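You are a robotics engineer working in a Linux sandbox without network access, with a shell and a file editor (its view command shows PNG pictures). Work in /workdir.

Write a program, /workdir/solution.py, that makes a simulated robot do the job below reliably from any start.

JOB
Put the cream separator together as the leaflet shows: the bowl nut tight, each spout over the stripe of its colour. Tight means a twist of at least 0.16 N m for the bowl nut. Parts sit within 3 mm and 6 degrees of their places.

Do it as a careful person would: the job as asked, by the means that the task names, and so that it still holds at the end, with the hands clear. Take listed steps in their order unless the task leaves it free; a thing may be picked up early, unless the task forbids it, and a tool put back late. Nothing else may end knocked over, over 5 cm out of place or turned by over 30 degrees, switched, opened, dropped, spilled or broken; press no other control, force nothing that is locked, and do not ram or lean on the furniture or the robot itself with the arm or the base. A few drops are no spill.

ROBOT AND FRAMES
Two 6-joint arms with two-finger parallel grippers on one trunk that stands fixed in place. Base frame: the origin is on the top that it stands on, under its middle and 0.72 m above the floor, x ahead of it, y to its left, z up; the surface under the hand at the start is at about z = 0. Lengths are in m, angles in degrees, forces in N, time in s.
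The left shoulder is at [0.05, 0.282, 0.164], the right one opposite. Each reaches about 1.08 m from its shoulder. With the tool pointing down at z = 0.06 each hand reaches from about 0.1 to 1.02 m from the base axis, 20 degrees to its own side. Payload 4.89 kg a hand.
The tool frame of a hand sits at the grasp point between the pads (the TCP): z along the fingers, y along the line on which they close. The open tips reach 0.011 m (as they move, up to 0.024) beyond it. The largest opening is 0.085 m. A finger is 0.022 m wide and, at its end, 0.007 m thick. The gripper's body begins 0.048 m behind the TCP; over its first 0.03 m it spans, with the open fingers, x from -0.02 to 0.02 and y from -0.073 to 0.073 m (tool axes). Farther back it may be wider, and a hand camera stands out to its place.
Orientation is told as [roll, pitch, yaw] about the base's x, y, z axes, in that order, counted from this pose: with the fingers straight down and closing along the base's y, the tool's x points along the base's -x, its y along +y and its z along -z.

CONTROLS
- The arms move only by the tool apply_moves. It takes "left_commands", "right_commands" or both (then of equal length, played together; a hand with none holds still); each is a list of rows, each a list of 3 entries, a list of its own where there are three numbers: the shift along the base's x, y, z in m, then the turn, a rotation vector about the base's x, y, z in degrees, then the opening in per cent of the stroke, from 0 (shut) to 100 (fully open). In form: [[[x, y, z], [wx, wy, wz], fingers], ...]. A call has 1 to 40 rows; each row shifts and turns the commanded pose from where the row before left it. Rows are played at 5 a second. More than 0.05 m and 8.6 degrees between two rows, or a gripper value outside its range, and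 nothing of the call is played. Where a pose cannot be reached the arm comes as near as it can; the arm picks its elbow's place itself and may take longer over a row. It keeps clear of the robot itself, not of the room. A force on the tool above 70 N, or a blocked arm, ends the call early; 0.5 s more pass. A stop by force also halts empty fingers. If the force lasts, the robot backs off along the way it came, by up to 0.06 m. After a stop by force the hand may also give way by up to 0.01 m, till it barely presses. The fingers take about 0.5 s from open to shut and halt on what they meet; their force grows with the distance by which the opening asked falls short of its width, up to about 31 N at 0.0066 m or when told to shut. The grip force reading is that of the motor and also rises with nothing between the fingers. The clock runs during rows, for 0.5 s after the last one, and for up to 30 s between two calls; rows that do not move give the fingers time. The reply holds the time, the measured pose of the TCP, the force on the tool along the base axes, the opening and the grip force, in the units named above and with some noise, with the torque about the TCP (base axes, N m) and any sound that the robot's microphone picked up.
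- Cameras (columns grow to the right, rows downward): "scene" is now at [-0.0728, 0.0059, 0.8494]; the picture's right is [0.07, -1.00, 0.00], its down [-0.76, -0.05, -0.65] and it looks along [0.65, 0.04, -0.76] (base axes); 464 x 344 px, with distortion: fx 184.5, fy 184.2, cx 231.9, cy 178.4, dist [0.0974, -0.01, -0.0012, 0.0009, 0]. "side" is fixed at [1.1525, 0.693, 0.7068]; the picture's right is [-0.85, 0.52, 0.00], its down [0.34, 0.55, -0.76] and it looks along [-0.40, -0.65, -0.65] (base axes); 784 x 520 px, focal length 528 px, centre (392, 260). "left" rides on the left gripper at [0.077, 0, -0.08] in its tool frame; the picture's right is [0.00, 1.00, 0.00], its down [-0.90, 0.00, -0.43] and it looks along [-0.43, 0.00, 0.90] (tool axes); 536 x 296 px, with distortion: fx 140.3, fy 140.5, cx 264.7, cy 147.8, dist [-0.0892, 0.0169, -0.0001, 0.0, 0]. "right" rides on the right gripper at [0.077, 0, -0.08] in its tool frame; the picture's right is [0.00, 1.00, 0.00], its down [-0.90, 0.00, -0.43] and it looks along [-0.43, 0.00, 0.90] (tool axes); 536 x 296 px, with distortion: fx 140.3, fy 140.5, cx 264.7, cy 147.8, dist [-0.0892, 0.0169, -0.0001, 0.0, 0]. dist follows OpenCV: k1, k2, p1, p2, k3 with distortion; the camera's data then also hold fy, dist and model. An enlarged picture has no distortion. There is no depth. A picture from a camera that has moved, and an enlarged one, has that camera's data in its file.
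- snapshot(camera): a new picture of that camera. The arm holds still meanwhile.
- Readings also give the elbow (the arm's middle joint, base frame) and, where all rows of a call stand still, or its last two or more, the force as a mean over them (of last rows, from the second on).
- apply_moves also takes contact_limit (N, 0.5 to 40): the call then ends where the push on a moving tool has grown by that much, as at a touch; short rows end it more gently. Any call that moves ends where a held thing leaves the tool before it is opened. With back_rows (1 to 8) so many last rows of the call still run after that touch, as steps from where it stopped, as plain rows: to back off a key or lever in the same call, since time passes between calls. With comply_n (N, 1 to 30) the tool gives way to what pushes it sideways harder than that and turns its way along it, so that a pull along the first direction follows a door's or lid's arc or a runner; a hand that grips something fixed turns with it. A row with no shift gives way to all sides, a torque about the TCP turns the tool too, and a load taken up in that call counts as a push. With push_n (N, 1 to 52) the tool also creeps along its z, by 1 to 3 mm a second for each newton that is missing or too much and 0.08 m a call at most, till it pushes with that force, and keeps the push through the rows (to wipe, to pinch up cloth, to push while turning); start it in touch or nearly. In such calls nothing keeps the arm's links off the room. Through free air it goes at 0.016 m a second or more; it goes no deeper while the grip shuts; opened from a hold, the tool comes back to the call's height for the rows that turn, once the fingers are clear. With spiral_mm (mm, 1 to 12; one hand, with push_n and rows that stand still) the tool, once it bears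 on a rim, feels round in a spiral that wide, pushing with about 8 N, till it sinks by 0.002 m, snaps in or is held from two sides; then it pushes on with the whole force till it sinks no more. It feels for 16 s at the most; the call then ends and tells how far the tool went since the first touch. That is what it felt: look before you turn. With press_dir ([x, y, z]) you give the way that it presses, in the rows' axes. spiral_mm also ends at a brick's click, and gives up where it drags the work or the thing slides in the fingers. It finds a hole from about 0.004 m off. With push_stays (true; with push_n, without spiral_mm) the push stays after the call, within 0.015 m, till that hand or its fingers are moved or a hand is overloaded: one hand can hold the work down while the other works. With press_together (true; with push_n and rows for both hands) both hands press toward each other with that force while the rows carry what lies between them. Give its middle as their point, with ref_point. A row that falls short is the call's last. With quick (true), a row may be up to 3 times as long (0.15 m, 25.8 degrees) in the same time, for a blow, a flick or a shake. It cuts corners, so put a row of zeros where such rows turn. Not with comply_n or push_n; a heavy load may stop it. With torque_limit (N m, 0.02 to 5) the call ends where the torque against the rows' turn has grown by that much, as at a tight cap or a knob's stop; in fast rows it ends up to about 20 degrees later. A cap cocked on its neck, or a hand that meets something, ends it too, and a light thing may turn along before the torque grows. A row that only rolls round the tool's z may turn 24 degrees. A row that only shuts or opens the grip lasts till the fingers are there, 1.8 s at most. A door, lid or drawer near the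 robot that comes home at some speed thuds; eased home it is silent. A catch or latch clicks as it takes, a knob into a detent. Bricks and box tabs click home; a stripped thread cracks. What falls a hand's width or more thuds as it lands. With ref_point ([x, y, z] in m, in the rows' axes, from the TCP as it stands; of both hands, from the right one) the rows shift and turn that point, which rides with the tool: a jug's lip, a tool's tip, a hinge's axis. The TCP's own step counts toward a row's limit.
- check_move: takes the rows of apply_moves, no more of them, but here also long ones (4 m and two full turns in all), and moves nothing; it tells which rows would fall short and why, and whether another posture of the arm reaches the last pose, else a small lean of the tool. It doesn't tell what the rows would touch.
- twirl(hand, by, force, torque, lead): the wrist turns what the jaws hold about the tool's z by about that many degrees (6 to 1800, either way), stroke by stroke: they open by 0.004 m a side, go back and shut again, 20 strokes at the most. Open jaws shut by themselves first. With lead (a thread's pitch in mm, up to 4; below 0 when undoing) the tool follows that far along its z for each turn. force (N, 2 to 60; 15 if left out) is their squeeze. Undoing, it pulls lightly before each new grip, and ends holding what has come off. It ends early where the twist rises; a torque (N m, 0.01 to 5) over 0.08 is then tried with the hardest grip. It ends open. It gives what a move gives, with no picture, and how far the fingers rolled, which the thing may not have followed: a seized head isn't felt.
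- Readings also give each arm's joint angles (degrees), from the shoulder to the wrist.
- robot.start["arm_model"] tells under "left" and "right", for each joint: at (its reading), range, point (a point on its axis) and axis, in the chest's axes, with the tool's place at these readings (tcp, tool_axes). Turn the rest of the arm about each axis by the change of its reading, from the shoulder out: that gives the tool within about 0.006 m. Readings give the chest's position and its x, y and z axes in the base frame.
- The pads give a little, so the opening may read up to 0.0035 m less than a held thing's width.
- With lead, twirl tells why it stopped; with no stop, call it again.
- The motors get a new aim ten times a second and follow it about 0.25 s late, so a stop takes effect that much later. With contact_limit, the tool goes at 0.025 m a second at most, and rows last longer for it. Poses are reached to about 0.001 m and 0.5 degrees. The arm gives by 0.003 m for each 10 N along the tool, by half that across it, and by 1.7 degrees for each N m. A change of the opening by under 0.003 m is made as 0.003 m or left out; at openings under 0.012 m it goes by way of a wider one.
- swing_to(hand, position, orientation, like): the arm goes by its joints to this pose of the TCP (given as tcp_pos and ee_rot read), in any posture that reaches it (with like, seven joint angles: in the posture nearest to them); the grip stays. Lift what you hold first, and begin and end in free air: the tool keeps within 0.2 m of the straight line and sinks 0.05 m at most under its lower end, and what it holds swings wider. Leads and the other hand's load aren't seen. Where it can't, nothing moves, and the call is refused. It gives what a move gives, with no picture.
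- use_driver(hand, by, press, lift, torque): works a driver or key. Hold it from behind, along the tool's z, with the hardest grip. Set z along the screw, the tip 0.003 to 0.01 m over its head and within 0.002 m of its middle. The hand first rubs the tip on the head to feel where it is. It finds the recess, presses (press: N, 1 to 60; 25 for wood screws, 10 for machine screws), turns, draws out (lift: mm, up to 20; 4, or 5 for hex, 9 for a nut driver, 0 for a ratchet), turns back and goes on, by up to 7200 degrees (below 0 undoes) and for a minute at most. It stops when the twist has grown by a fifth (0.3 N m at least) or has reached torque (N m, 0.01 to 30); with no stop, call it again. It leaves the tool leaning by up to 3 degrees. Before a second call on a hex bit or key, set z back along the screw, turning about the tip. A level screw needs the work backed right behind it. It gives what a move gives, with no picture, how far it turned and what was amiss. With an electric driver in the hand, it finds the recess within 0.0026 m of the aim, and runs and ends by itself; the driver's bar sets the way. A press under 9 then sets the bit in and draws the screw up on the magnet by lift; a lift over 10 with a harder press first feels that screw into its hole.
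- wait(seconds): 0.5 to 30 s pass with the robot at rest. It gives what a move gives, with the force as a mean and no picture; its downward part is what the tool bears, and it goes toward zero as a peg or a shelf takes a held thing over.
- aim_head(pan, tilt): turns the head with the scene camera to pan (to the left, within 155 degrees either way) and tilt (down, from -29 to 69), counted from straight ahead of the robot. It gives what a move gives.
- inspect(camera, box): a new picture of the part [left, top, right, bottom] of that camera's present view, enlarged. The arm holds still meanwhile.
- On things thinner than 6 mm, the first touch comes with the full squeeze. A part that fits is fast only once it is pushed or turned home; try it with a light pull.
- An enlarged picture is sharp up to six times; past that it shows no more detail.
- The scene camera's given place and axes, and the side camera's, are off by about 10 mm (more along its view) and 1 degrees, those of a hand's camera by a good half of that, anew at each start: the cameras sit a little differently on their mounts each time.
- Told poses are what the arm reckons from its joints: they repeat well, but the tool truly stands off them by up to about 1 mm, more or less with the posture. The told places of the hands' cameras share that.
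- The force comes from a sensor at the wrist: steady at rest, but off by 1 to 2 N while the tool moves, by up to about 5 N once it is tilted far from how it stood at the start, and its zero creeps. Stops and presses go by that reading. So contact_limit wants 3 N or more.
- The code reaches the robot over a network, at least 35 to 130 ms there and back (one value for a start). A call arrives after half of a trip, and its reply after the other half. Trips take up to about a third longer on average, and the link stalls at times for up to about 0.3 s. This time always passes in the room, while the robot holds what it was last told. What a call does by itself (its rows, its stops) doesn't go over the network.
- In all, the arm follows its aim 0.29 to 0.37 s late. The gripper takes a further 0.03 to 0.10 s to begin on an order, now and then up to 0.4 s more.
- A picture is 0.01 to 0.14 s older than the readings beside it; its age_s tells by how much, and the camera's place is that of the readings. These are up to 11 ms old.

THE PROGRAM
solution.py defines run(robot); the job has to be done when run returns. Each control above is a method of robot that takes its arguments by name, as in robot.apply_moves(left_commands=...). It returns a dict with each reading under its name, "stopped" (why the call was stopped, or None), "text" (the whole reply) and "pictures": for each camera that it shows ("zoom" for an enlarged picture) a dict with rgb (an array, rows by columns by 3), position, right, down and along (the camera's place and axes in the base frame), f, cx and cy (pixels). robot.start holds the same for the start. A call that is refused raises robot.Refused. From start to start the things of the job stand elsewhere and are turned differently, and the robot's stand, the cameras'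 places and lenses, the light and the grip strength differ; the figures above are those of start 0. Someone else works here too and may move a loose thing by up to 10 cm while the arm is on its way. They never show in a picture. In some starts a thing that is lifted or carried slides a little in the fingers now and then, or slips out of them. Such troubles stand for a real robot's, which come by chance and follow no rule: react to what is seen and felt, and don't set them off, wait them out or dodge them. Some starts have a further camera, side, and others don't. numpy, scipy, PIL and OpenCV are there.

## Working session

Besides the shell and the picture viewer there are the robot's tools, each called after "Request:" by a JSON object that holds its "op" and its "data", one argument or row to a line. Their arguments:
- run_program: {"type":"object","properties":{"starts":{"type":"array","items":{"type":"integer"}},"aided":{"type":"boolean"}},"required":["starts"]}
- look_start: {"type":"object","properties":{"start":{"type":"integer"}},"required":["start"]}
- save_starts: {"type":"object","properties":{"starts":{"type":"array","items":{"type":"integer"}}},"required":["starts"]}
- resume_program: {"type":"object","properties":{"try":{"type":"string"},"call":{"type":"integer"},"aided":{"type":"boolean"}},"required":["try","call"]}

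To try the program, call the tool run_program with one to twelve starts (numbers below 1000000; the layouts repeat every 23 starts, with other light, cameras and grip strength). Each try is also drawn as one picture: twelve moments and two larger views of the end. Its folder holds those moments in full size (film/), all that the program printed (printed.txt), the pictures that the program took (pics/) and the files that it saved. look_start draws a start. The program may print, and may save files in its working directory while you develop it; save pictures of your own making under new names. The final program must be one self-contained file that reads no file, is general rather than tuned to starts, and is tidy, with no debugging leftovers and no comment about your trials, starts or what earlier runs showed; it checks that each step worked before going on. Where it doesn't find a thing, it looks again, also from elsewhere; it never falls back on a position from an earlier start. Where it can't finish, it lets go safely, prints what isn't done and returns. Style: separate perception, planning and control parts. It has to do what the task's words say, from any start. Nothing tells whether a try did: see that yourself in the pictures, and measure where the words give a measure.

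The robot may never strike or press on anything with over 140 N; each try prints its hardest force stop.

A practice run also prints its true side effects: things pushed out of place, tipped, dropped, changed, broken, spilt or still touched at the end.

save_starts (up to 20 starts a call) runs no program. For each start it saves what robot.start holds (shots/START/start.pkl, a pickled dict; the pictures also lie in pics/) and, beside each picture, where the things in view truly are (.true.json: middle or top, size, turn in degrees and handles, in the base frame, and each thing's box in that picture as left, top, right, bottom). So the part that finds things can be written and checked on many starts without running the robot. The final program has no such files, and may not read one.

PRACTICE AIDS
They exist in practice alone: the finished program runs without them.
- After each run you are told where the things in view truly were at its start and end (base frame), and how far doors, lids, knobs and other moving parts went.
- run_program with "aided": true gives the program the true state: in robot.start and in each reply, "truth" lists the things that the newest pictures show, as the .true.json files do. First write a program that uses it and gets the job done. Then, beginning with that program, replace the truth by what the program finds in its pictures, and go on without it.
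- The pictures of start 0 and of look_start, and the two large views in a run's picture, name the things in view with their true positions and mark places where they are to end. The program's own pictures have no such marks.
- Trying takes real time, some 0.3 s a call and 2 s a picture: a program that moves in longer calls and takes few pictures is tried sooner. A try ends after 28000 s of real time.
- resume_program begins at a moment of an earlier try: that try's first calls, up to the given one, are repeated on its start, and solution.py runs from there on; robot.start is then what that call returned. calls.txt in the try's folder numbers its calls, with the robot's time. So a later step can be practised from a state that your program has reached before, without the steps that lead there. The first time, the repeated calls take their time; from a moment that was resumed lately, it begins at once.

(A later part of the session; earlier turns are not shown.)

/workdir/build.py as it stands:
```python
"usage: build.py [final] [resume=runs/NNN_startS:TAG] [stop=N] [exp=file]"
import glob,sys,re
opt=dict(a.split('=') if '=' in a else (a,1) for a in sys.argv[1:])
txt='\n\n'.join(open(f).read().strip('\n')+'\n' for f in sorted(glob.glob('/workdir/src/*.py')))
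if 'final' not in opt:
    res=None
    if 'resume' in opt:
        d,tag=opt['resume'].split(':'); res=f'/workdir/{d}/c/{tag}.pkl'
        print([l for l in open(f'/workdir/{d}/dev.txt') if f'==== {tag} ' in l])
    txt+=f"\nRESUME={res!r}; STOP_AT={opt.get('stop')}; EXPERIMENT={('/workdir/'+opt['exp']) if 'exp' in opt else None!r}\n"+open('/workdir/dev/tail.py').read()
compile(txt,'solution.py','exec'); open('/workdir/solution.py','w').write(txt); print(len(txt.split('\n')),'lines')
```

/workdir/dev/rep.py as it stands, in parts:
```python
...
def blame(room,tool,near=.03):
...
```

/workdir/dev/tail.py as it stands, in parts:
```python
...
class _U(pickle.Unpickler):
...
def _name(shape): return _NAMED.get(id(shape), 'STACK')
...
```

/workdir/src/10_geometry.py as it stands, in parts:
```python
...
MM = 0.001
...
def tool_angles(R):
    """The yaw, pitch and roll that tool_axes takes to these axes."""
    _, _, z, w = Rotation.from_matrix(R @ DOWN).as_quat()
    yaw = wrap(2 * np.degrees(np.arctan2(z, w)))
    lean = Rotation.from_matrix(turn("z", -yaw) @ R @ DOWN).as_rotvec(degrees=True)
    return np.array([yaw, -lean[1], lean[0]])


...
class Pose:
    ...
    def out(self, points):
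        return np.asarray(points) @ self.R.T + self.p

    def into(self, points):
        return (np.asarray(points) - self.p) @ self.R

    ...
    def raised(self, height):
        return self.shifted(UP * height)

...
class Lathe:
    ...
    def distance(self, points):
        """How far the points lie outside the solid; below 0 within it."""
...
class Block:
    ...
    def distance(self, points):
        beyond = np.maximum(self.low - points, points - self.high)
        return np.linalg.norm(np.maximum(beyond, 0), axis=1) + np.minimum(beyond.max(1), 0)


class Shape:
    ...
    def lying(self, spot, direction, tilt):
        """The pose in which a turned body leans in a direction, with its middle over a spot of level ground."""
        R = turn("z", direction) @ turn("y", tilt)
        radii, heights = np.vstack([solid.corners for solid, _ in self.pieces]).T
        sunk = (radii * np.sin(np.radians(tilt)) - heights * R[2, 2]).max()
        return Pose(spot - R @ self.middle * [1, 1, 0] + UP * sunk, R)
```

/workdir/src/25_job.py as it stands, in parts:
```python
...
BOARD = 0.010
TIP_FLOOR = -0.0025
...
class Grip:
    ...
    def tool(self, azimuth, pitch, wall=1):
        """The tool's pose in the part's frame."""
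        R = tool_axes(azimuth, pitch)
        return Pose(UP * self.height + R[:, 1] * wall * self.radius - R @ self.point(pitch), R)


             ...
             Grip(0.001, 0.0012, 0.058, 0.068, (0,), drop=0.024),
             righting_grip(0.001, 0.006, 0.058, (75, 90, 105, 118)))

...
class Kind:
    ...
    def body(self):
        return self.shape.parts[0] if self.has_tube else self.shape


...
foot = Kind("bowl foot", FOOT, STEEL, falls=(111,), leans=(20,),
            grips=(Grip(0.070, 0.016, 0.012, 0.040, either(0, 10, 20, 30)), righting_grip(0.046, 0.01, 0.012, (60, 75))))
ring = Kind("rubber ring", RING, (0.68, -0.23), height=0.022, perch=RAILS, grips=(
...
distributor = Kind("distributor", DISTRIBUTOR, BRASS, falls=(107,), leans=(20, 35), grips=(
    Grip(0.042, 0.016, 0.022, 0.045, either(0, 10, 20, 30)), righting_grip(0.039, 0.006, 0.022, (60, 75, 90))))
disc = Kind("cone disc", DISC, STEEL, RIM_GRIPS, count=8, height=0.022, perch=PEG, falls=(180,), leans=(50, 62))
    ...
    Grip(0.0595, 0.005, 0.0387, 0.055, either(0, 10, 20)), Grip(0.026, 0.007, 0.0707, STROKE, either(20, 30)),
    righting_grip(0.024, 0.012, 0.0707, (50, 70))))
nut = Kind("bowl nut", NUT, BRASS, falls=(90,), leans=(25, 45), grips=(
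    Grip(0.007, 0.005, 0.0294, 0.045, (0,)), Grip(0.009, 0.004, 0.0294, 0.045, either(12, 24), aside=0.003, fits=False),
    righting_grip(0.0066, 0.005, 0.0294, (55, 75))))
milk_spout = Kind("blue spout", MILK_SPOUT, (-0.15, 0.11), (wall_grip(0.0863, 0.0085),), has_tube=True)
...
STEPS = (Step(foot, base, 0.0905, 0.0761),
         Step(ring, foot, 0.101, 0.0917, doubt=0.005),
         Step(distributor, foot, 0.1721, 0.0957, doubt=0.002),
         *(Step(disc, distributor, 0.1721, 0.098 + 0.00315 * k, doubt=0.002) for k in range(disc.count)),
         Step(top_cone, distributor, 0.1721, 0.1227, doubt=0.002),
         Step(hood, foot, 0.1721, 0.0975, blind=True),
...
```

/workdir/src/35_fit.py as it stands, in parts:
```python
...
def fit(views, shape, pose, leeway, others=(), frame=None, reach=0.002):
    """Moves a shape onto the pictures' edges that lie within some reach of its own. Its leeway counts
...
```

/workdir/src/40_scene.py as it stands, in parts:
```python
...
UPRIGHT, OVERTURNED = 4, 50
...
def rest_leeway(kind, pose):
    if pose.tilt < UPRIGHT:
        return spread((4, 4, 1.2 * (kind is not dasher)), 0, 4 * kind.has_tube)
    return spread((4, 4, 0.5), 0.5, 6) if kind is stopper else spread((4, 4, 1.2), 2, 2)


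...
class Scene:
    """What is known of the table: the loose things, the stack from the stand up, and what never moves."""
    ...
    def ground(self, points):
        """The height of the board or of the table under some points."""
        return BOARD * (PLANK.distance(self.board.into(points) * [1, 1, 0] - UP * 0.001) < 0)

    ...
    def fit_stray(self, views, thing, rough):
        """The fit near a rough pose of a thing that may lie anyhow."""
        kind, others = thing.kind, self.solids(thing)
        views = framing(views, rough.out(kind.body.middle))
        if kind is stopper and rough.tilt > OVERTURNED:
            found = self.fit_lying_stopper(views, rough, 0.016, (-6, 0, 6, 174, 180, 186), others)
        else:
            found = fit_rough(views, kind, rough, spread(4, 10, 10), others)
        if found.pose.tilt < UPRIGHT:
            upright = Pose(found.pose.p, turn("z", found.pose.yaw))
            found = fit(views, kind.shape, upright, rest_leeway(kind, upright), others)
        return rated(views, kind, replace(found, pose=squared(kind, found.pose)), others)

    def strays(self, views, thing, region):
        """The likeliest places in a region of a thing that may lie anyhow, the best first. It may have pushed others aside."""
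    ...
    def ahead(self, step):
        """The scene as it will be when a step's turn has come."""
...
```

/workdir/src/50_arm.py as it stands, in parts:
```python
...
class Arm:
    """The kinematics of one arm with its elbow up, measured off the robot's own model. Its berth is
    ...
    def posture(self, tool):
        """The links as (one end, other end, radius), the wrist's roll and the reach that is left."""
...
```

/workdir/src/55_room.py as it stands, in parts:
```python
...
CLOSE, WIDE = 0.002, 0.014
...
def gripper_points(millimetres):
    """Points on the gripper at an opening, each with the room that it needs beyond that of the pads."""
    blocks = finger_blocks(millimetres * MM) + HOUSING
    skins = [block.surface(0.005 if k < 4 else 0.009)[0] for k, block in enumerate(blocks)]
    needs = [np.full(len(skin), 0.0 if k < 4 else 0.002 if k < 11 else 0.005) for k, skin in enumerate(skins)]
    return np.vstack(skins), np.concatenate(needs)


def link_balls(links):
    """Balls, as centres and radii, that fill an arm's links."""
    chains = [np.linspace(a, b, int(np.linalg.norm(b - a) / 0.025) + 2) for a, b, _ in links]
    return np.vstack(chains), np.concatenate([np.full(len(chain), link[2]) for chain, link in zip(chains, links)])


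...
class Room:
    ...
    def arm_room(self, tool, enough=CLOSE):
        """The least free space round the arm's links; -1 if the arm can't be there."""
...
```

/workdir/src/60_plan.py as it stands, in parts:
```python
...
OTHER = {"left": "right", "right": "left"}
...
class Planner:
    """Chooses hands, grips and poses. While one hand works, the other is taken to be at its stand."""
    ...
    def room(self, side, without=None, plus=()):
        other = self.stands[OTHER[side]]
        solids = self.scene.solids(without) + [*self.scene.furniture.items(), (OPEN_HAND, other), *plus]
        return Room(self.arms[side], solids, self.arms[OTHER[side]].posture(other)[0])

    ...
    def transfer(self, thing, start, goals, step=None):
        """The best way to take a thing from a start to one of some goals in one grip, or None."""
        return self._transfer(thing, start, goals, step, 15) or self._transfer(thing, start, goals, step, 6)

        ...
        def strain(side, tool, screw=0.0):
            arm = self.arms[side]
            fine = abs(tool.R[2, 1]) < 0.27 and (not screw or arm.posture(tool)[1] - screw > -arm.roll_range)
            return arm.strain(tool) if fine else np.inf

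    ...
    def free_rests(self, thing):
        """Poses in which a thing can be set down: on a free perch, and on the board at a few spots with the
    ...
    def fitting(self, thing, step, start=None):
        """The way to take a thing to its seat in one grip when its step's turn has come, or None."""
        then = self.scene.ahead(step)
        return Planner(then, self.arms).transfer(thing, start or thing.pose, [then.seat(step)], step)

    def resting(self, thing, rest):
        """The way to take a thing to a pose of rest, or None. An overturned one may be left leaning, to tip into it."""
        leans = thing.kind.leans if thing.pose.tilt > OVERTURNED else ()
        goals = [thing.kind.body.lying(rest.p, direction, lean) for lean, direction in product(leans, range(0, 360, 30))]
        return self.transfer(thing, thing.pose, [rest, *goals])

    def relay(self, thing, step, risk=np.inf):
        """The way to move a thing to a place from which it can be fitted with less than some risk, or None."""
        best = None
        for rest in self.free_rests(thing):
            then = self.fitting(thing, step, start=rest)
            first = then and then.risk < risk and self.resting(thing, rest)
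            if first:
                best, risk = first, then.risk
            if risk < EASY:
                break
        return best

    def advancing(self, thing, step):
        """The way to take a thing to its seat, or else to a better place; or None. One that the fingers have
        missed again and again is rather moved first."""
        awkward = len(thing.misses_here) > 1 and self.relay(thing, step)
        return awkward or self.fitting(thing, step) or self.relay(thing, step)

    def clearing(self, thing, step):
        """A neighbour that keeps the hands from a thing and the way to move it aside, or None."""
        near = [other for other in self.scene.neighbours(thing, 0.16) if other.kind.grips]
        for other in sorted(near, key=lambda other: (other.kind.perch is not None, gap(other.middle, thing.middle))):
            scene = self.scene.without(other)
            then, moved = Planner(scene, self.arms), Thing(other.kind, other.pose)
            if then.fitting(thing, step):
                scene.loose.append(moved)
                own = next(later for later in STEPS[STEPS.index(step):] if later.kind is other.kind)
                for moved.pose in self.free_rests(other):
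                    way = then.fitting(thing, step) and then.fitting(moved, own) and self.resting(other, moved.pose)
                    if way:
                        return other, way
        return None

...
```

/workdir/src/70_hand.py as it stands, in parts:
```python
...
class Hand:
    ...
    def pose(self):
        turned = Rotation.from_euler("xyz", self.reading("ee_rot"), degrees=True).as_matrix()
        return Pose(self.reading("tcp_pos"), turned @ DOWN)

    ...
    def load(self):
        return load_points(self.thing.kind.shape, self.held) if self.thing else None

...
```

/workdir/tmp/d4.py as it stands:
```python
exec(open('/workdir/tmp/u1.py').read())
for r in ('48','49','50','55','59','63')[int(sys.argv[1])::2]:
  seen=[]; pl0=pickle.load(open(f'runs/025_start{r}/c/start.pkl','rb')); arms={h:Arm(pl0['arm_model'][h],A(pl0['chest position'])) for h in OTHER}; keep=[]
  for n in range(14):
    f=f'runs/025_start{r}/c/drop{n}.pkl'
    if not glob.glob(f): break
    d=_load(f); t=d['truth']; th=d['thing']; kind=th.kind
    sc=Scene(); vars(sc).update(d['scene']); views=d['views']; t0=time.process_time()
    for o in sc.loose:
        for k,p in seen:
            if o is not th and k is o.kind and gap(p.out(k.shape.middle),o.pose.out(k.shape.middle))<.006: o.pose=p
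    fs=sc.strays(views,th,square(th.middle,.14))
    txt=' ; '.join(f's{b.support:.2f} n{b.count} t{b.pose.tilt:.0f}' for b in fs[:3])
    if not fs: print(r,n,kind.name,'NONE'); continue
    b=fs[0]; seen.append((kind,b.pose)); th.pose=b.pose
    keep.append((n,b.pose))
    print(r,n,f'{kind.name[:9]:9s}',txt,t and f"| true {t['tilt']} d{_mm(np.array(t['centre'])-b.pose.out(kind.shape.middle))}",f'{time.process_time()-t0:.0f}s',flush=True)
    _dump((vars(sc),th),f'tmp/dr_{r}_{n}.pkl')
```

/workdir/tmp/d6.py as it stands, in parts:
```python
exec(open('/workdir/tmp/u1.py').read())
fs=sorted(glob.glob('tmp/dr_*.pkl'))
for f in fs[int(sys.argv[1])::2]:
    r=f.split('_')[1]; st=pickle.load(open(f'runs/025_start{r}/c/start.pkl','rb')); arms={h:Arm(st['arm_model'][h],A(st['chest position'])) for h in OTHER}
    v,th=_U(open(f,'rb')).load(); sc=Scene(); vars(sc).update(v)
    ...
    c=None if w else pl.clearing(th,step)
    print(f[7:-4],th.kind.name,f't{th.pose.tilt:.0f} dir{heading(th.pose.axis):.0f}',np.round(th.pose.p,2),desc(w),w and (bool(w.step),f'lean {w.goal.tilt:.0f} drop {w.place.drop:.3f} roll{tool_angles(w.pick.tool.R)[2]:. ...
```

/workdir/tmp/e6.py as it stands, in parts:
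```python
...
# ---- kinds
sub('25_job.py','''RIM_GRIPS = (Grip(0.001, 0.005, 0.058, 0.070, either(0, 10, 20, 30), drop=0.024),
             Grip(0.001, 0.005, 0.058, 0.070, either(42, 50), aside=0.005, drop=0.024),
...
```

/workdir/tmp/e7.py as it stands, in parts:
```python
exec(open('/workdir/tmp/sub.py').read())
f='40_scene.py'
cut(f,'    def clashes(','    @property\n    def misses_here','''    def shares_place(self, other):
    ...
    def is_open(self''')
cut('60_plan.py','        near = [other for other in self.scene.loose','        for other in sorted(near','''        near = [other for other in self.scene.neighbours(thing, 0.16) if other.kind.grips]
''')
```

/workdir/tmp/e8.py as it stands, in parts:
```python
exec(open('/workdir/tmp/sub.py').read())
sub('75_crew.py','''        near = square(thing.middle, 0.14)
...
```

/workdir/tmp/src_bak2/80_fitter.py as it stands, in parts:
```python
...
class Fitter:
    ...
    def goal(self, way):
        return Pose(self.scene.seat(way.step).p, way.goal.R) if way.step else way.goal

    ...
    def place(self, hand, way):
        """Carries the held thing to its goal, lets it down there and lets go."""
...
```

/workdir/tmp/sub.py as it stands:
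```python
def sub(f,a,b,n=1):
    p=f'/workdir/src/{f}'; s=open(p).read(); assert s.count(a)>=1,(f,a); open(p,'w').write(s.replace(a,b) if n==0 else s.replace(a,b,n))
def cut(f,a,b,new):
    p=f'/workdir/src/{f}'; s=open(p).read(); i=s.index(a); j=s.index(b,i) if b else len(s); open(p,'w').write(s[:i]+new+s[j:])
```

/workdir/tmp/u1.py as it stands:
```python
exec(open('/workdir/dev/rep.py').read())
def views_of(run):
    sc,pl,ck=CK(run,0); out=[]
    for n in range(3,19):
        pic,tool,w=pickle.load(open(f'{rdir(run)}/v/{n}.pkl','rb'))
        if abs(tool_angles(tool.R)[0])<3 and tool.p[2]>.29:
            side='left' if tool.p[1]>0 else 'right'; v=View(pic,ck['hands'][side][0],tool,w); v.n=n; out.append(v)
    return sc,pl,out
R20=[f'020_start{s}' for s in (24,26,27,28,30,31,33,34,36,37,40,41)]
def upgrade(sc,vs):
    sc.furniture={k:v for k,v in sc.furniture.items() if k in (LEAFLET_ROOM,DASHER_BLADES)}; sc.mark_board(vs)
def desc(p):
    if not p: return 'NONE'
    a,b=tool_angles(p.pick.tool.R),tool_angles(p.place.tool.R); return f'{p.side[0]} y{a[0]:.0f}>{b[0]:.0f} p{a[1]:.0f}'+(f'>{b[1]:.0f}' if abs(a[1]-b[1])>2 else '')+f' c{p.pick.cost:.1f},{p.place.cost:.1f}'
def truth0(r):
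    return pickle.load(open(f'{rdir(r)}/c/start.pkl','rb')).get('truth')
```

```bash
cd /workdir; cat > tmp/d7.py <<'EOF'
exec(open('/workdir/tmp/u1.py').read())
from collections import Counter
def scene_of(tag):
    f=f'tmp/dr_{tag}.pkl'; r=tag.split('_')[0]; st=pickle.load(open(f'runs/025_start{r}/c/start.pkl','rb')); arms={h:Arm(st['arm_model'][h],A(st['chest position'])) for h in OTHER}
    v,th=_U(open(f,'rb')).load(); sc=Scene(); vars(sc).update(v)
    step=[s for s in STEPS if s.kind is th.kind][-1]
    sc.loose.remove(th); then=sc.ahead(step); then.loose=[o for o in then.loose if not any(o.kind is s.kind for s in STEPS[:STEPS.index(step)])]+[th]
    return then,th,step,Planner(then,arms)
def why(room,tool,width):
    if room.arm_room(tool)<CLOSE: return 'arm'
    pts,needs=gripper_points(round(width/MM)); P=tool.out(pts); o=[]
    if (P[:,2]-needs).min()-TIP_FLOOR<CLOSE: o.append('floor')
    for sh,p in room.solids:
        d=sh.distance(p.into(P))-needs
        if d.min()<CLOSE: o.append(_name(sh)[:6]+f'{"F" if needs[d.argmin()]==0 else "L" if needs[d.argmin()]<.003 else "H"}')
    return '+'.join(sorted(set(o))) or 'OK'
if sys.argv[0].endswith('d7.py'):
  for tag in sys.argv[1:]:
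    sc,th,step,pl=scene_of(tag); t0=time.time(); w=pl.advancing(th,step); print(tag,th.kind.name,round(th.pose.tilt),np.round(th.middle-sc.stack[0].pose.p,3),desc(w),w and round(w.goal.tilt),f'{time.time()-t0:.0f}s')
    if w: continue
    for cost,grip,pitch,holds in pl.holds(th.kind,None,15):
        c=Counter(why(pl.room(s,th),th.pose*h,grip.opening) for s in OTHER for h in holds if abs((th.pose*h).R[2,1])<.27 and pl.arms[s].strain(th.pose*h)<np.inf)
        if c and (th.pose.tilt<50 and abs(pitch)<35 or th.pose.tilt>50 and abs(pitch)>52): print('   ',pitch,grip.depth,dict(c.most_common(5)), 'OK' in c)
EOF
(OMP_NUM_THREADS=1 python3 tmp/d7.py 49_1 63_2 63_7 > tmp/o0.txt 2>&1 &  OMP_NUM_THREADS=1 python3 tmp/d7.py 48_3 63_1 59_3 49_5 > tmp/o1.txt 2>&1; wait); cat tmp/o0.txt tmp/o1.txt | cut -c1-220
```

```text
49_1 cone disc 0 [ 0.057 -0.095  0.008] NONE None 36s
    0 0.005 {'BASEL+DRYINGF+FOOTL+RINGL': 4, 'BASEL+DRYINGF': 4, 'BASEL+DRYINGF+TOP_COL': 3, 'DRYINGF': 3, 'DRYINGF+TOP_COL': 2} False
    10 0.005 {'BASEL+DRYINGF+FOOTL+RINGL': 4, 'BASEH+DISCH+DISTRIH+DRYINGF+FOOTH+RINGH': 4, 'DRYINGF+TOP_COL': 4, 'BASEL+DRYINGF': 3, 'DRYINGF': 3} False
    -10 0.005 {'BASEL+DRYINGF': 4, 'BASEL+DRYINGF+FOOTL+RINGL': 4, 'BASEH+DRYINGF+FOOTH+RINGH': 2, 'BASEH+DISCH+DISTRIH+DRYINGF+FOOTH+RINGH': 2, 'BASEH+DISCH+DRYINGF+FOOTH+RINGH': 2} False
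    20 0.005 {'arm': 11, 'DRYINGF+TOP_COL': 5, 'BASEL+DISCL+DISTRIL+DRYINGF+FOOTL+RINGL+TOP_COL': 4, 'BASEL+DISCL+DISTRIL+DRYINGF+FOOTL+RINGL': 4, 'BASEL+DISCL+DRYINGF+FOOTL+RINGL+TOP_COL': 2} False
    -20 0.005 {'arm': 9, 'DRYINGF+TOP_COL': 5, 'BASEL+DISCL+DISTRIL+DRYINGF+FOOTL+RINGL': 4, 'BASEL+DRYINGF': 4, 'BASEL+DISCL+DISTRIL+DRYINGF+FOOTL+RINGL+TOP_COL': 2} False
    30 0.005 {'arm': 17, 'DRYINGF+TOP_COL': 5, 'BASEL+DISCL+DISTRIL+DRYINGF+FOOTL+RINGL': 3, 'BASEL+DISCL+DISTRIL+DRYINGF+FOOTL+RINGL+TOP_COL': 2, 'BASEL+DISCL+DRYINGF+FOOTL+RINGL+TOP_COL': 2} False
    -30 0.005 {'arm': 17, 'DRYINGF+TOP_COL': 6, 'BASEL+DISCL+DISTRIL+DRYINGF+FOOTL+RINGL': 3, 'BASEL+DRYINGF+TOP_COL': 2, 'BASEL+DISCL+DISTRIL+DRYINGF+FOOTL+RINGL+TOP_COL': 1} False
    0 0.0012 {'BASEL+FOOTL+RINGL': 5, 'BASEL': 4, 'BASEL+TOP_COL': 3, 'OK': 3, 'TOP_COL': 2} True
63_2 cone disc 17 [ 0.067 -0.089  0.015] NONE None 28s
    0 0.005 {'BASEL+DRYINGF': 4, 'BASEL+FOOTL+RINGL': 2, 'BASEL+FOOTL': 2, 'BASEL+DRYINGF+FOOTL+RINGL': 2, 'DRYINGF+TOP_COF': 2} False
    10 0.005 {'BASEL+FOOTL+RINGL': 2, 'BASEL+FOOTL': 2, 'BASEL': 2, 'BASEL+DRYINGF+NUTF': 1, 'BASEL+DRYINGF': 1} False
    -10 0.005 {'BASEL+DRYINGF': 3, 'BASEL': 2, 'BASEL+FOOTL': 2, 'BASEL+DRYINGF+FOOTL+RINGL': 1, 'BASEL+DISCL+DRYINGF+FOOTL+RINGL': 1} False
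    20 0.005 {'arm': 3, 'BASEL+DISCL+DISTRIL+DRYINGF+FOOTL+RINGL': 2, 'BASEL+DISCL+DRYINGF+FOOTL+NUTF+RINGL': 1, 'BASEL+DISCL+DISTRIL+FOOTL+RINGL': 1, 'BASEL+DISCL+FOOTL+RINGL': 1} False
    -20 0.005 {'arm': 4, 'BASEL+DISCL+DISTRIL+DRYINGF+FOOTL+RINGL': 2, 'BASEL+DISCH+DISTRIH+DRYINGF+FOOTH+NUTF+RINGH+TOP_COF': 1, 'BASEL+DISCL+FOOTL+RINGL': 1, 'BASEL+FOOTL': 1} False
    30 0.005 {'arm': 5, 'BASEL+DISCL+DISTRIL+DRYINGF+FOOTL+RINGL': 2, 'BASEL+DISCL+FOOTL+RINGL': 1, 'BASEL': 1, 'BASEL+DRYINGF': 1} False
    -30 0.005 {'arm': 4, 'BASEL+DISCL+DISTRIL+DRYINGF+FOOTL+RINGL': 1, 'BASEL+DISCL+FOOTL+RINGL': 1, 'BASEL': 1, 'BASEL+DRYINGF': 1} False
    0 0.0012 {'BASEL+FOOTL+RINGL': 4, 'BASEL+DRYINGF': 3, 'BASEL+FOOTL': 2, 'DRYINGF': 2, 'BASEL': 1} False
63_7 cone disc 29 [ 0.069 -0.129  0.02 ] r y-31>-30 p-18>10 c0.9,0.2 0 2s
48_3 cone disc 175 [ 0.262 -0.155 -0.   ] NONE None 21s
    -75 0.006 {'arm': 4} False
    -90 0.006 {'arm': 6} False
    105 0.006 {'arm': 2} False
    -105 0.006 {'arm': 7} False
    118 0.006 {'arm': 7} False
    -118 0.006 {'arm': 10} False
63_1 cone disc 180 [ 0.152 -0.154  0.01 ] NONE None 23s
    75 0.006 {'arm': 2} False
    -75 0.006 {'arm': 7} False
    -90 0.006 {'arm': 6} False
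    105 0.006 {'arm': 4} False
    -105 0.006 {'arm': 9} False
    118 0.006 {'arm': 9} False
    -118 0.006 {'arm': 13} False
59_3 distributor 107 [ 0.124 -0.166  0.016] NONE None 19s
    60 0.006 {'arm': 2, 'DISCF+PEGF': 1} False
    -60 0.006 {'arm': 5, 'DISCF+PEGF': 1} False
    75 0.006 {'DISCF+DRYINGF+PEGF': 2, 'DISCF+PEGF': 1} False
    -75 0.006 {'arm': 3, 'DISCF+DRYINGF+PEGF': 1, 'DISCF+PEGF': 1, 'BASEH+DISCF+DRYINGF+PEGF': 1} False
    90 0.006 {'DISCF+DRYINGF+PEGF': 2, 'DISCF+PEGF': 1} False
    -90 0.006 {'DISCF+DRYINGF+PEGF': 3, 'DISCF+PEGF': 2} False
49_5 bowl nut 91 [0.106 0.031 0.014] NONE None 7s
    75 0.005 {'arm': 1} False
    -75 0.005 {'arm': 1} False
```

```bash
cd /workdir; cat > tmp/d8.py <<'EOF'
exec(open('/workdir/tmp/d7.py').read())
sc,th,step,pl=scene_of(sys.argv[1]); a=pl.arms['right']; print(a.hand,a.wrist,a.upper,a.fore)
for cost,grip,pitch,holds in pl.holds(th.kind,None,15):
    if abs(pitch) not in eval(sys.argv[2]): continue
    for s in OTHER:
        for h in holds:
            t=th.pose*h
            if abs(t.R[2,1])<.27 and pl.arms[s].strain(t)<np.inf:
                room=pl.room(s,th); c,r=link_balls(room.arm.posture(t)[0])
                print(pitch,s,np.round(tool_angles(t.R)),blame(room,t,.002),'floor',round((c[:,2]-r).min()-BOARD,3))
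EOF
python3 tmp/d8.py 63_1 '(118,)' | cut -c1-200;  python3 tmp/d8.py 49_5 '(55,75)' | cut -c1-200
```

```text
0.24208006904269927 0.100005338527971 0.42506497790511927 0.3920251138162493
118 right [-85. -62.   0.] ('bearing -17.4 elev 25.3 spare 0.065', ['0:DASHER_BLADES:-13', '0:LEAFLET_ROOM:-20']) floor 0.036
118 right [-100.  -62.    0.] ('bearing -18.5 elev 33.6 spare 0.141', ['0:DASHER_BLADES:-8']) floor 0.036
118 right [-115.  -62.    0.] ('bearing -18.6 elev 35.7 spare 0.201', ['0:DASHER_BLADES:-8']) floor 0.036
118 right [-129.  -62.    0.] ('bearing -17.4 elev 35.0 spare 0.235', ['0:DASHER_BLADES:-6', '5:HOOD:-17', '6:HOOD:-22']) floor 0.013
118 right [-144.  -62.    0.] ('bearing -14.7 elev 34.7 spare 0.258', ['0:DASHER_BLADES:-2', '4:RAILS:-13', '4:DRYING_BOARD:-3', '5:HOOD:-36', '6:HOOD:-38', '6:DRYING_BOARD:0']) floor -0.006
118 right [140. -62.   0.] ('bearing 10.0 elev 30.1 spare 0.200', ['4:DRYING_BOARD:-5', '5:BASE:-22', '6:BASE:-29', '6:FOOT:-28', '6:RING:-28', '6:DISTRIBUTOR:-34', '6:DISC:-28', '6:DISC:-30', '6:DISC
118 right [125. -62.  -0.] ('bearing 12.5 elev 28.5 spare 0.164', ['4:BASE:-10', '4:TOP_CONE:-9', '5:BASE:-40', '5:FOOT:-26', '5:RING:-23', '5:DISTRIBUTOR:-13', '5:DISC:-14', '5:DISC:-12', '5:DISC:-10
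118 right [110. -62.  -0.] ('bearing 13.7 elev 27.4 spare 0.125', ['1:LEAFLET_ROOM:2', '4:BASE:-10', '4:FOOT:-9', '4:RING:-10', '4:DISTRIBUTOR:-1', '4:DISC:-5', '4:DISC:-6', '4:DISC:-6', '4:DISC:-7', 
118 right [ 95. -62.  -0.] ('bearing 13.6 elev 22.9 spare 0.066', ['0:LEAFLET_ROOM:-7', '1:LEAFLET_ROOM:-28', '2:LEAFLET_ROOM:2', '5:FOOT:-6', '5:DISTRIBUTOR:-8', '5:DISC:-0', '5:DISC:-3', '5:DISC:-5'
-118 right [-55.  62.   0.] ('bearing 12.5 elev 28.5 spare 0.164', ['4:BASE:-10', '4:TOP_CONE:-9', '5:BASE:-40', '5:FOOT:-26', '5:RING:-23', '5:DISTRIBUTOR:-13', '5:DISC:-14', '5:DISC:-12', '5:DISC:-1
-118 right [-70.  62.   0.] ('bearing 13.7 elev 27.4 spare 0.125', ['1:LEAFLET_ROOM:2', '4:BASE:-10', '4:FOOT:-9', '4:RING:-10', '4:DISTRIBUTOR:-1', '4:DISC:-5', '4:DISC:-6', '4:DISC:-6', '4:DISC:-7',
-118 right [-85.  62.   0.] ('bearing 13.6 elev 22.9 spare 0.066', ['0:LEAFLET_ROOM:-7', '1:LEAFLET_ROOM:-28', '2:LEAFLET_ROOM:2', '5:FOOT:-6', '5:DISTRIBUTOR:-8', '5:DISC:-0', '5:DISC:-3', '5:DISC:-5
-118 right [95. 62. -0.] ('bearing -17.4 elev 25.3 spare 0.065', ['0:DASHER_BLADES:-13', '0:LEAFLET_ROOM:-20']) floor 0.036
-118 right [80. 62. -0.] ('bearing -18.5 elev 33.6 spare 0.141', ['0:DASHER_BLADES:-8']) floor 0.036
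-118 right [65. 62. -0.] ('bearing -18.6 elev 35.7 spare 0.201', ['0:DASHER_BLADES:-8']) floor 0.036
-118 right [51. 62. -0.] ('bearing -17.4 elev 35.0 spare 0.235', ['0:DASHER_BLADES:-6', '5:HOOD:-17', '6:HOOD:-22']) floor 0.013
-118 right [36. 62. -0.] ('bearing -14.7 elev 34.7 spare 0.258', ['0:DASHER_BLADES:-2', '4:RAILS:-13', '4:DRYING_BOARD:-3', '5:HOOD:-36', '6:HOOD:-38', '6:DRYING_BOARD:0']) floor -0.006
-118 right [21. 62. -0.] ('bearing -10.4 elev 34.9 spare 0.273', ['4:RAILS:-15', '4:DRYING_BOARD:-12', '5:HOOD:-21', '6:HOOD:-15', '6:DRYING_BOARD:-10']) floor -0.014
-118 right [ 5. 62. -0.] ('bearing -5.0 elev 34.7 spare 0.276', ['3:HOOD:-1', '4:HOOD:-22', '4:DRYING_BOARD:-15', '5:HOOD:-15', '6:DRYING_BOARD:-13']) floor -0.017
-118 right [-10.  62.  -0.] ('bearing 0.8 elev 33.8 spare 0.262', ['3:HOOD:-21', '4:HOOD:-42', '4:DRYING_BOARD:-15', '5:HOOD:-24', '6:DRYING_BOARD:-14', '7:TOP_CONE:-2']) floor -0.018
-118 right [-25.  62.  -0.] ('bearing 6.0 elev 32.1 spare 0.235', ['3:HOOD:-2', '4:HOOD:-23', '4:DRYING_BOARD:-12', '5:HOOD:-25', '6:DRYING_BOARD:-11', '7:BASE:-1', '7:FOOT:1', '7:RING:-1', '7:DISC:2'
-118 right [-40.  62.  -0.] ('bearing 10.0 elev 30.1 spare 0.200', ['4:DRYING_BOARD:-5', '5:BASE:-22', '6:BASE:-29', '6:FOOT:-28', '6:RING:-28', '6:DISTRIBUTOR:-34', '6:DISC:-28', '6:DISC:-30', '6:DIS
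0.24205002326356395 0.09998994105531743 0.42505649247225297 0.3920549940172023
75 right [-14. -16.  15.] ('bearing 11.8 elev 26.6 spare 0.043', ['1:LEAFLET_ROOM:-4']) floor 0.098
-75 right [166.  16. -15.] ('bearing 11.8 elev 26.6 spare 0.043', ['1:LEAFLET_ROOM:-4']) floor 0.098
```

```bash
cd /workdir; cat > tmp/d9.py <<'EOF'
exec(open('/workdir/tmp/d7.py').read())
for tag in sys.argv[1:]:
    sc,th,step,pl=scene_of(tag); k=th.kind; tilt=min(k.falls,key=lambda t:abs(t-th.pose.tilt)); print(tag,k.name,np.round(sc.stack[0].pose.p,2))
    for rest in pl.free_rests(th):
        t0=time.time(); o=[]
        ok=pl.fitting(th,step,rest)
        for d in ((0,) if tilt==180 else (180,90,270,135,225)) if ok else ():
            keep=th.pose; th.pose=k.body.lying(rest.p,d,tilt); w=pl.resting(th,rest); th.pose=keep
            o.append(w and f'{d}:{desc(w)} lean{w.goal.tilt:.0f} drop{w.place.drop:.3f}')
            if w: break
        print('  ',np.round(rest.p-sc.stack[0].pose.p,2)[:2],bool(ok),o,f'{time.time()-t0:.0f}s',flush=True)
EOF
(OMP_NUM_THREADS=1 python3 tmp/d9.py 63_1 49_5 > tmp/o0.txt 2>&1 &  OMP_NUM_THREADS=1 python3 tmp/d9.py 48_3 59_3 > tmp/o1.txt 2>&1; wait); cat tmp/o0.txt tmp/o1.txt | cut -c1-220
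```

```text
63_1 cone disc [ 0.72 -0.16  0.01]
   [-0.09 -0.09] True [None] 7s
   [-0.09  0.09] True [None] 6s
   [-0.09 -0.18] True ['0:r y96>-90 p-62>56 c0.4,0.6 lean62 drop0.014'] 8s
   [0.09 0.09] False [] 4s
   [ 0.12 -0.03] True [None] 4s
   [0.   0.15] False [] 5s
49_5 bowl nut [ 0.72 -0.06  0.01]
   [-0.09 -0.06] True ['180:l y0>-98 p15>-31 c0.0,0.1 lean45 drop0.000'] 3s
   [-0.09  0.06] True ['180:l y0>100 p35>-11 c0.0,0.0 lean45 drop0.000'] 4s
   [-0.03 -0.12] True ['180:r y-2>-38 p15>-31 c0.1,0.1 lean45 drop0.000'] 2s
   [0.   0.15] False [] 1s
   [-0.09 -0.18] True ['180:l y0>38 p15>-31 c0.0,0.1 lean45 drop0.000'] 1s
   [-0.09  0.15] True ['180:l y-2>-128 p15>-31 c1.4,0.1 lean45 drop0.000'] 9s
   [ 0.06 -0.09] True [None, None, '270:r y90>-10 p35>-11 c0.0,0.0 lean45 drop0.000'] 7s
48_3 cone disc [ 0.72 -0.11  0.01]
   [-0.09 -0.09] True ['0:r y-60>120 p-62>56 c2.4,1.5 lean62 drop0.012'] 4s
   [-0.09  0.09] True [None] 7s
   [ 0.   -0.12] True [None] 4s
   [-0.09 -0.18] True ['0:r y96>-90 p-62>56 c0.5,0.6 lean62 drop0.014'] 8s
   [0.09 0.09] False [] 4s
   [ 0.12 -0.03] True [None] 4s
59_3 distributor [ 0.72 -0.01  0.01]
   [-0.09 -0.09] True ['180:l y-2>-120 p17>-55 c0.4,1.6 lean35 drop0.006'] 3s
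   [-0.09  0.09] True ['180:l y0>69 p32>-41 c0.0,0.3 lean35 drop0.014'] 3s
   [ 0.06 -0.12] True ['180:r y2>-60 p17>-55 c1.0,0.0 lean35 drop0.000'] 2s
   [ 0.12 -0.06] True ['180:r y2>-68 p17>-55 c0.4,0.0 lean35 drop0.000'] 2s
   [0.09 0.09] True [None, None, None, None, None] 13s
   [-0.03  0.27] True ['180:l y0>51 p32>-41 c0.0,0.3 lean35 drop0.006'] 3s
```

```bash
cd /workdir; cat > tmp/e9.py <<'EOF'
exec(open('/workdir/tmp/sub.py').read())
f='60_plan.py'
cut(f,'    def resting(','    def relay(','''    def resting(self, thing, start, rest):
        """The way to take a thing from a start to a pose of rest, or None. An overturned one may be left leaning,
        to tip into that."""
        leans = thing.kind.leans if start.tilt > OVERTURNED else ()
        goals = [thing.kind.body.lying(rest.p, direction, lean) for lean, direction in product(leans, range(0, 360, 30))]
        return self.transfer(thing, start, [rest, *goals])

''')
sub(f,"self.resting(thing, rest)\n","self.resting(thing, thing.pose, rest)\n")
sub(f,"self.resting(other, moved.pose)","self.resting(other, other.pose, moved.pose)")
sub(f,'''    def advancing(self''','''    def shifting(self, thing, step):
        """The way to take an overturned thing as it lies to a place where it can be righted, or None."""
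        if thing.pose.tilt < OVERTURNED or not thing.kind.leans:
            return None
        tilt = min(thing.kind.falls, key=lambda tilt: abs(tilt - thing.pose.tilt))
        for rest in (rest for rest in self.free_rests(thing) if self.fitting(thing, step, rest)):
            for direction in (180, 270, 90)[:1 if tilt == 180 else 3]:
                there = thing.kind.body.lying(rest.p, direction, tilt)
                way = self.resting(thing, there, rest) and self.transfer(thing, thing.pose, [there])
                if way:
                    return way
        return None

    def advancing(self''')
sub(f,"or self.relay(thing, step)\n\n    def clearing","or self.relay(thing, step) or self.shifting(thing, step)\n\n    def clearing")
f='25_job.py'
sub(f,'(75, 90, 105, 118)))','(75, 90, 105, 118, 160, 180)))')
sub(f,'0.0294, (55, 75))','0.0294, (55, 75, 90, 110))')
sub(f,'0.022, (60, 75, 90))','0.022, (60, 75, 90, 107))')
sub(f,'0.012, (60, 75))','0.012, (60, 75, 90))')
sub(f,'0.0707, (50, 70))','0.0707, (50, 70, 90))')
f='40_scene.py'
sub(f,'''            found = fit(views, kind.shape, upright, rest_leeway(kind, upright), others)
''','''            found = fit(views, kind.shape, upright, rest_leeway(kind, upright), others)
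            sunk = self.ground(found.pose.p[None])[0] - found.pose.p[2]
            found.pose = found.pose.raised(sunk * (abs(sunk) < 0.003))
''')
EOF
python3 tmp/e9.py; python3 build.py; sed -i "s/if w: continue/continue/" tmp/d7.py;  python3 - <<'EOF'
s=open('/workdir/tmp/d7.py').read()
s=s.replace("    step=[s for","    if th.pose.tilt<4 and th.pose.p[2]<.013: th.pose.p[2]=.01\n    step=[s for")
open('/workdir/tmp/d7.py','w').write(s)
EOF
(OMP_NUM_THREADS=1 python3 tmp/d7.py 49_1 63_1 > tmp/o0.txt 2>&1 &  OMP_NUM_THREADS=1 python3 tmp/d7.py 48_3 49_5 > tmp/o1.txt 2>&1; wait); cat tmp/o0.txt tmp/o1.txt | cut -c1-220
```

```text
2378 lines
49_1 cone disc 0 [ 0.057 -0.095  0.008] r y90>90 p0 c0.0,0.1 0 2s
63_1 cone disc 180 [ 0.152 -0.154  0.01 ] r y80>75 p-20 c0.0,0.0 180 156s
48_3 cone disc 175 [ 0.262 -0.155 -0.   ] NONE None 122s
49_5 bowl nut 91 [0.106 0.031 0.014] r y164>-90 p1>-45 c0.0,0.0 45 4s
```

```bash
cd /workdir; ls shots/12/* shots/35/* 2>/dev/null | head; ls runs/023_start35 runs/023_start35/film; python3 - <<'EOF'
import pickle
s=pickle.load(open('/workdir/runs/023_start35/c/start.pkl','rb'))
print(s['pictures'].keys())
for t in s.get('truth',[]): print({k:v for k,v in t.items() if k!='box'})
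EOF
```

```text
shots/12/start.pkl

shots/12/pics:
000_left.json
000_left.png
000_left.true.json
000_right.json
000_right.png
000_right.true.json
000_scene.json
runs/023_start35:
c
calls.txt
dev.txt
film
film.png
l
pics
printed.txt
solution.py
v

runs/023_start35/film:
00_0s.png
01_12s.png
02_31s.png
03_43s.png
04_64s.png
05_79s.png
06_127s.png
07_143s.png
08_175s.png
09_199s.png
10_239s.png
11_265s.png
dict_keys(['scene', 'right', 'left', 'side'])
{'name': 'bowl foot', 'centre': [0.614, -0.234, 0.058], 'size': [0.072, 0.072, 0.096], 'yaw': -3.0, 'tilt': 0, 'foot_top_z': [0.01, 0.106]}
{'name': 'brass distributor', 'centre': [0.859, -0.215, 0.039], 'size': [0.052, 0.052, 0.058], 'yaw': -2.0, 'tilt': 0, 'foot_top_z': [0.01, 0.068]}
{'name': 'cone disc', 'centre': [0.871, -0.485, 0.03], 'size': [0.058, 0.058, 0.016], 'yaw': 90.0, 'tilt': 0, 'foot_top_z': [0.022, 0.038]}
{'name': 'cone disc', 'centre': [0.871, -0.395, 0.03], 'size': [0.058, 0.058, 0.016], 'yaw': 90.0, 'tilt': 0, 'foot_top_z': [0.022, 0.038]}
{'name': 'rubber ring', 'centre': [0.606, -0.486, 0.025], 'size': [0.071, 0.071, 0.005], 'yaw': 90.0, 'tilt': 0, 'foot_top_z': [0.022, 0.027]}
{'name': 'cone disc', 'centre': [0.871, -0.305, 0.03], 'size': [0.058, 0.058, 0.016], 'yaw': 90.0, 'tilt': 0, 'foot_top_z': [0.022, 0.038]}
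{'name': 'cone disc', 'centre': [0.786, -0.485, 0.03], 'size': [0.058, 0.058, 0.016], 'yaw': 90.0, 'tilt': 0, 'foot_top_z': [0.022, 0.038]}
{'name': 'cone disc', 'centre': [0.786, -0.395, 0.03], 'size': [0.058, 0.058, 0.016], 'yaw': 90.0, 'tilt': 0, 'foot_top_z': [0.022, 0.038]}
{'name': 'bowl hood', 'centre': [0.612, -0.37, 0.042], 'size': [0.071, 0.071, 0.064], 'yaw': 90.0, 'tilt': 0, 'foot_top_z': [0.01, 0.074]}
{'name': 'cone disc', 'centre': [0.786, -0.305, 0.03], 'size': [0.058, 0.058, 0.016], 'yaw': 90.0, 'tilt': 0, 'foot_top_z': [0.022, 0.038]}
{'name': 'cone disc', 'centre': [0.701, -0.486, 0.03], 'size': [0.058, 0.058, 0.016], 'yaw': 90.0, 'tilt': 0, 'foot_top_z': [0.022, 0.038]}
{'name': 'cone disc', 'centre': [0.701, -0.396, 0.03], 'size': [0.058, 0.058, 0.016], 'yaw': 90.0, 'tilt': 0, 'foot_top_z': [0.022, 0.038]}
{'name': 'milk tank', 'centre': [0.671, 0.234, 0.05], 'size': [0.184, 0.184, 0.08], 'yaw': 90.0, 'tilt': 0, 'foot_top_z': [0.01, 0.09]}
{'name': 'green top cone', 'centre': [0.701, -0.306, 0.036], 'size': [0.058, 0.058, 0.027], 'yaw': 90.0, 'tilt': 0, 'foot_top_z': [0.022, 0.049]}
{'name': 'blue milk spout', 'centre': [0.711, 0.039, 0.053], 'size': [0.166, 0.097, 0.086], 'yaw': 0.0, 'tilt': 0, 'foot_top_z': [0.01, 0.096]}
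{'name': 'tap stopper', 'centre': [0.547, 0.111, 0.019], 'size': [0.022, 0.022, 0.083], 'yaw': -171.0, 'tilt': 84, 'foot_top_z': [0.002, 0.035]}
```

Request:
{"op": "look_start", "data": {
  "start": 58
}}

```text
time: 0.0
left_tcp_pos: [0.4595, 0.1195, 0.3756]
left_ee_rot: [0.0, 0.0, 0.0]
left_contact_force: [0.0, 0.0, 0.0]
left_moment: [0.0, 0.0, 0.0]
left_gripper_width: 0.0851
left_grasp_force: 0.0
left_joint angles: [21.4, -1.3, 0.0, 87.1, 85.8, 90.0, 21.4]
left_elbow: [0.049, 0.417, 0.589]
right_tcp_pos: [0.4673, -0.3103, 0.3819]
right_ee_rot: [0.0, 0.0, 0.0]
right_contact_force: [0.0, 0.0, 0.0]
right_moment: [0.0, 0.0, 0.0]
right_gripper_width: 0.0851
right_grasp_force: 0.1
right_joint angles: [-3.4, -12.2, 0.0, 95.7, 83.5, 90.0, -3.4]
right_elbow: [-0.0289, -0.4081, 0.5789]
chest position: [-0.0, -0.0, 0.164]
chest axes: [[1.0, 0.0, 0.0], [0.0, 1.0, 0.0], [0.0, 0.0, 1.0]]
head pan, tilt: [-9.2, 47.8]
pictures: runs/026_start58/pics/000_scene.png, runs/026_start58/pics/000_right.png, runs/026_start58/pics/000_left.png, runs/026_start58/pics/000_side.png
```

View /workdir/runs/026_start58/pics/000_side.png

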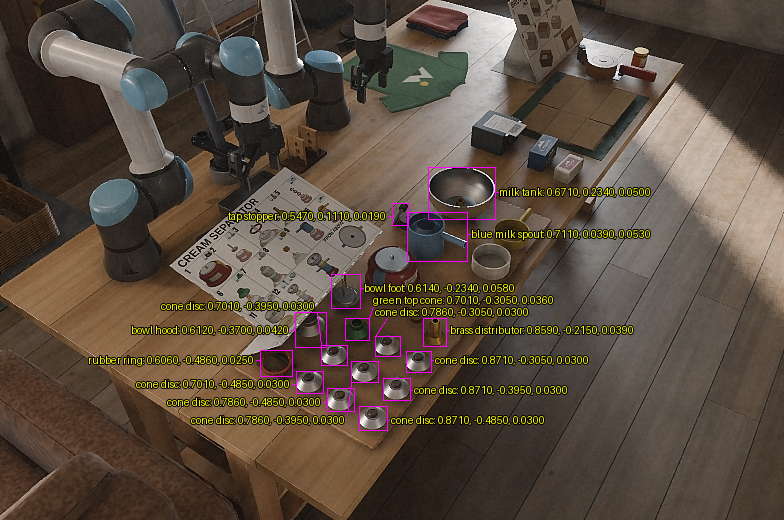

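```bash
cd /workdir; python3 - <<'EOF'
import cv2,numpy as np
a=cv2.imread('runs/026_start58/pics/000_scene.png'); b=cv2.imread('runs/026_start58/pics/000_right.png')
a=cv2.resize(a,None,fx=2,fy=2,interpolation=cv2.INTER_CUBIC); b=cv2.resize(b,(928,512),interpolation=cv2.INTER_CUBIC)
cv2.imwrite('tmp/a.png',np.vstack([a[100:],b]))
EOF
cat runs/026_start58/pics/000_scene.true.json 2>/dev/null | head -c 600
```

```text
(no output)
```

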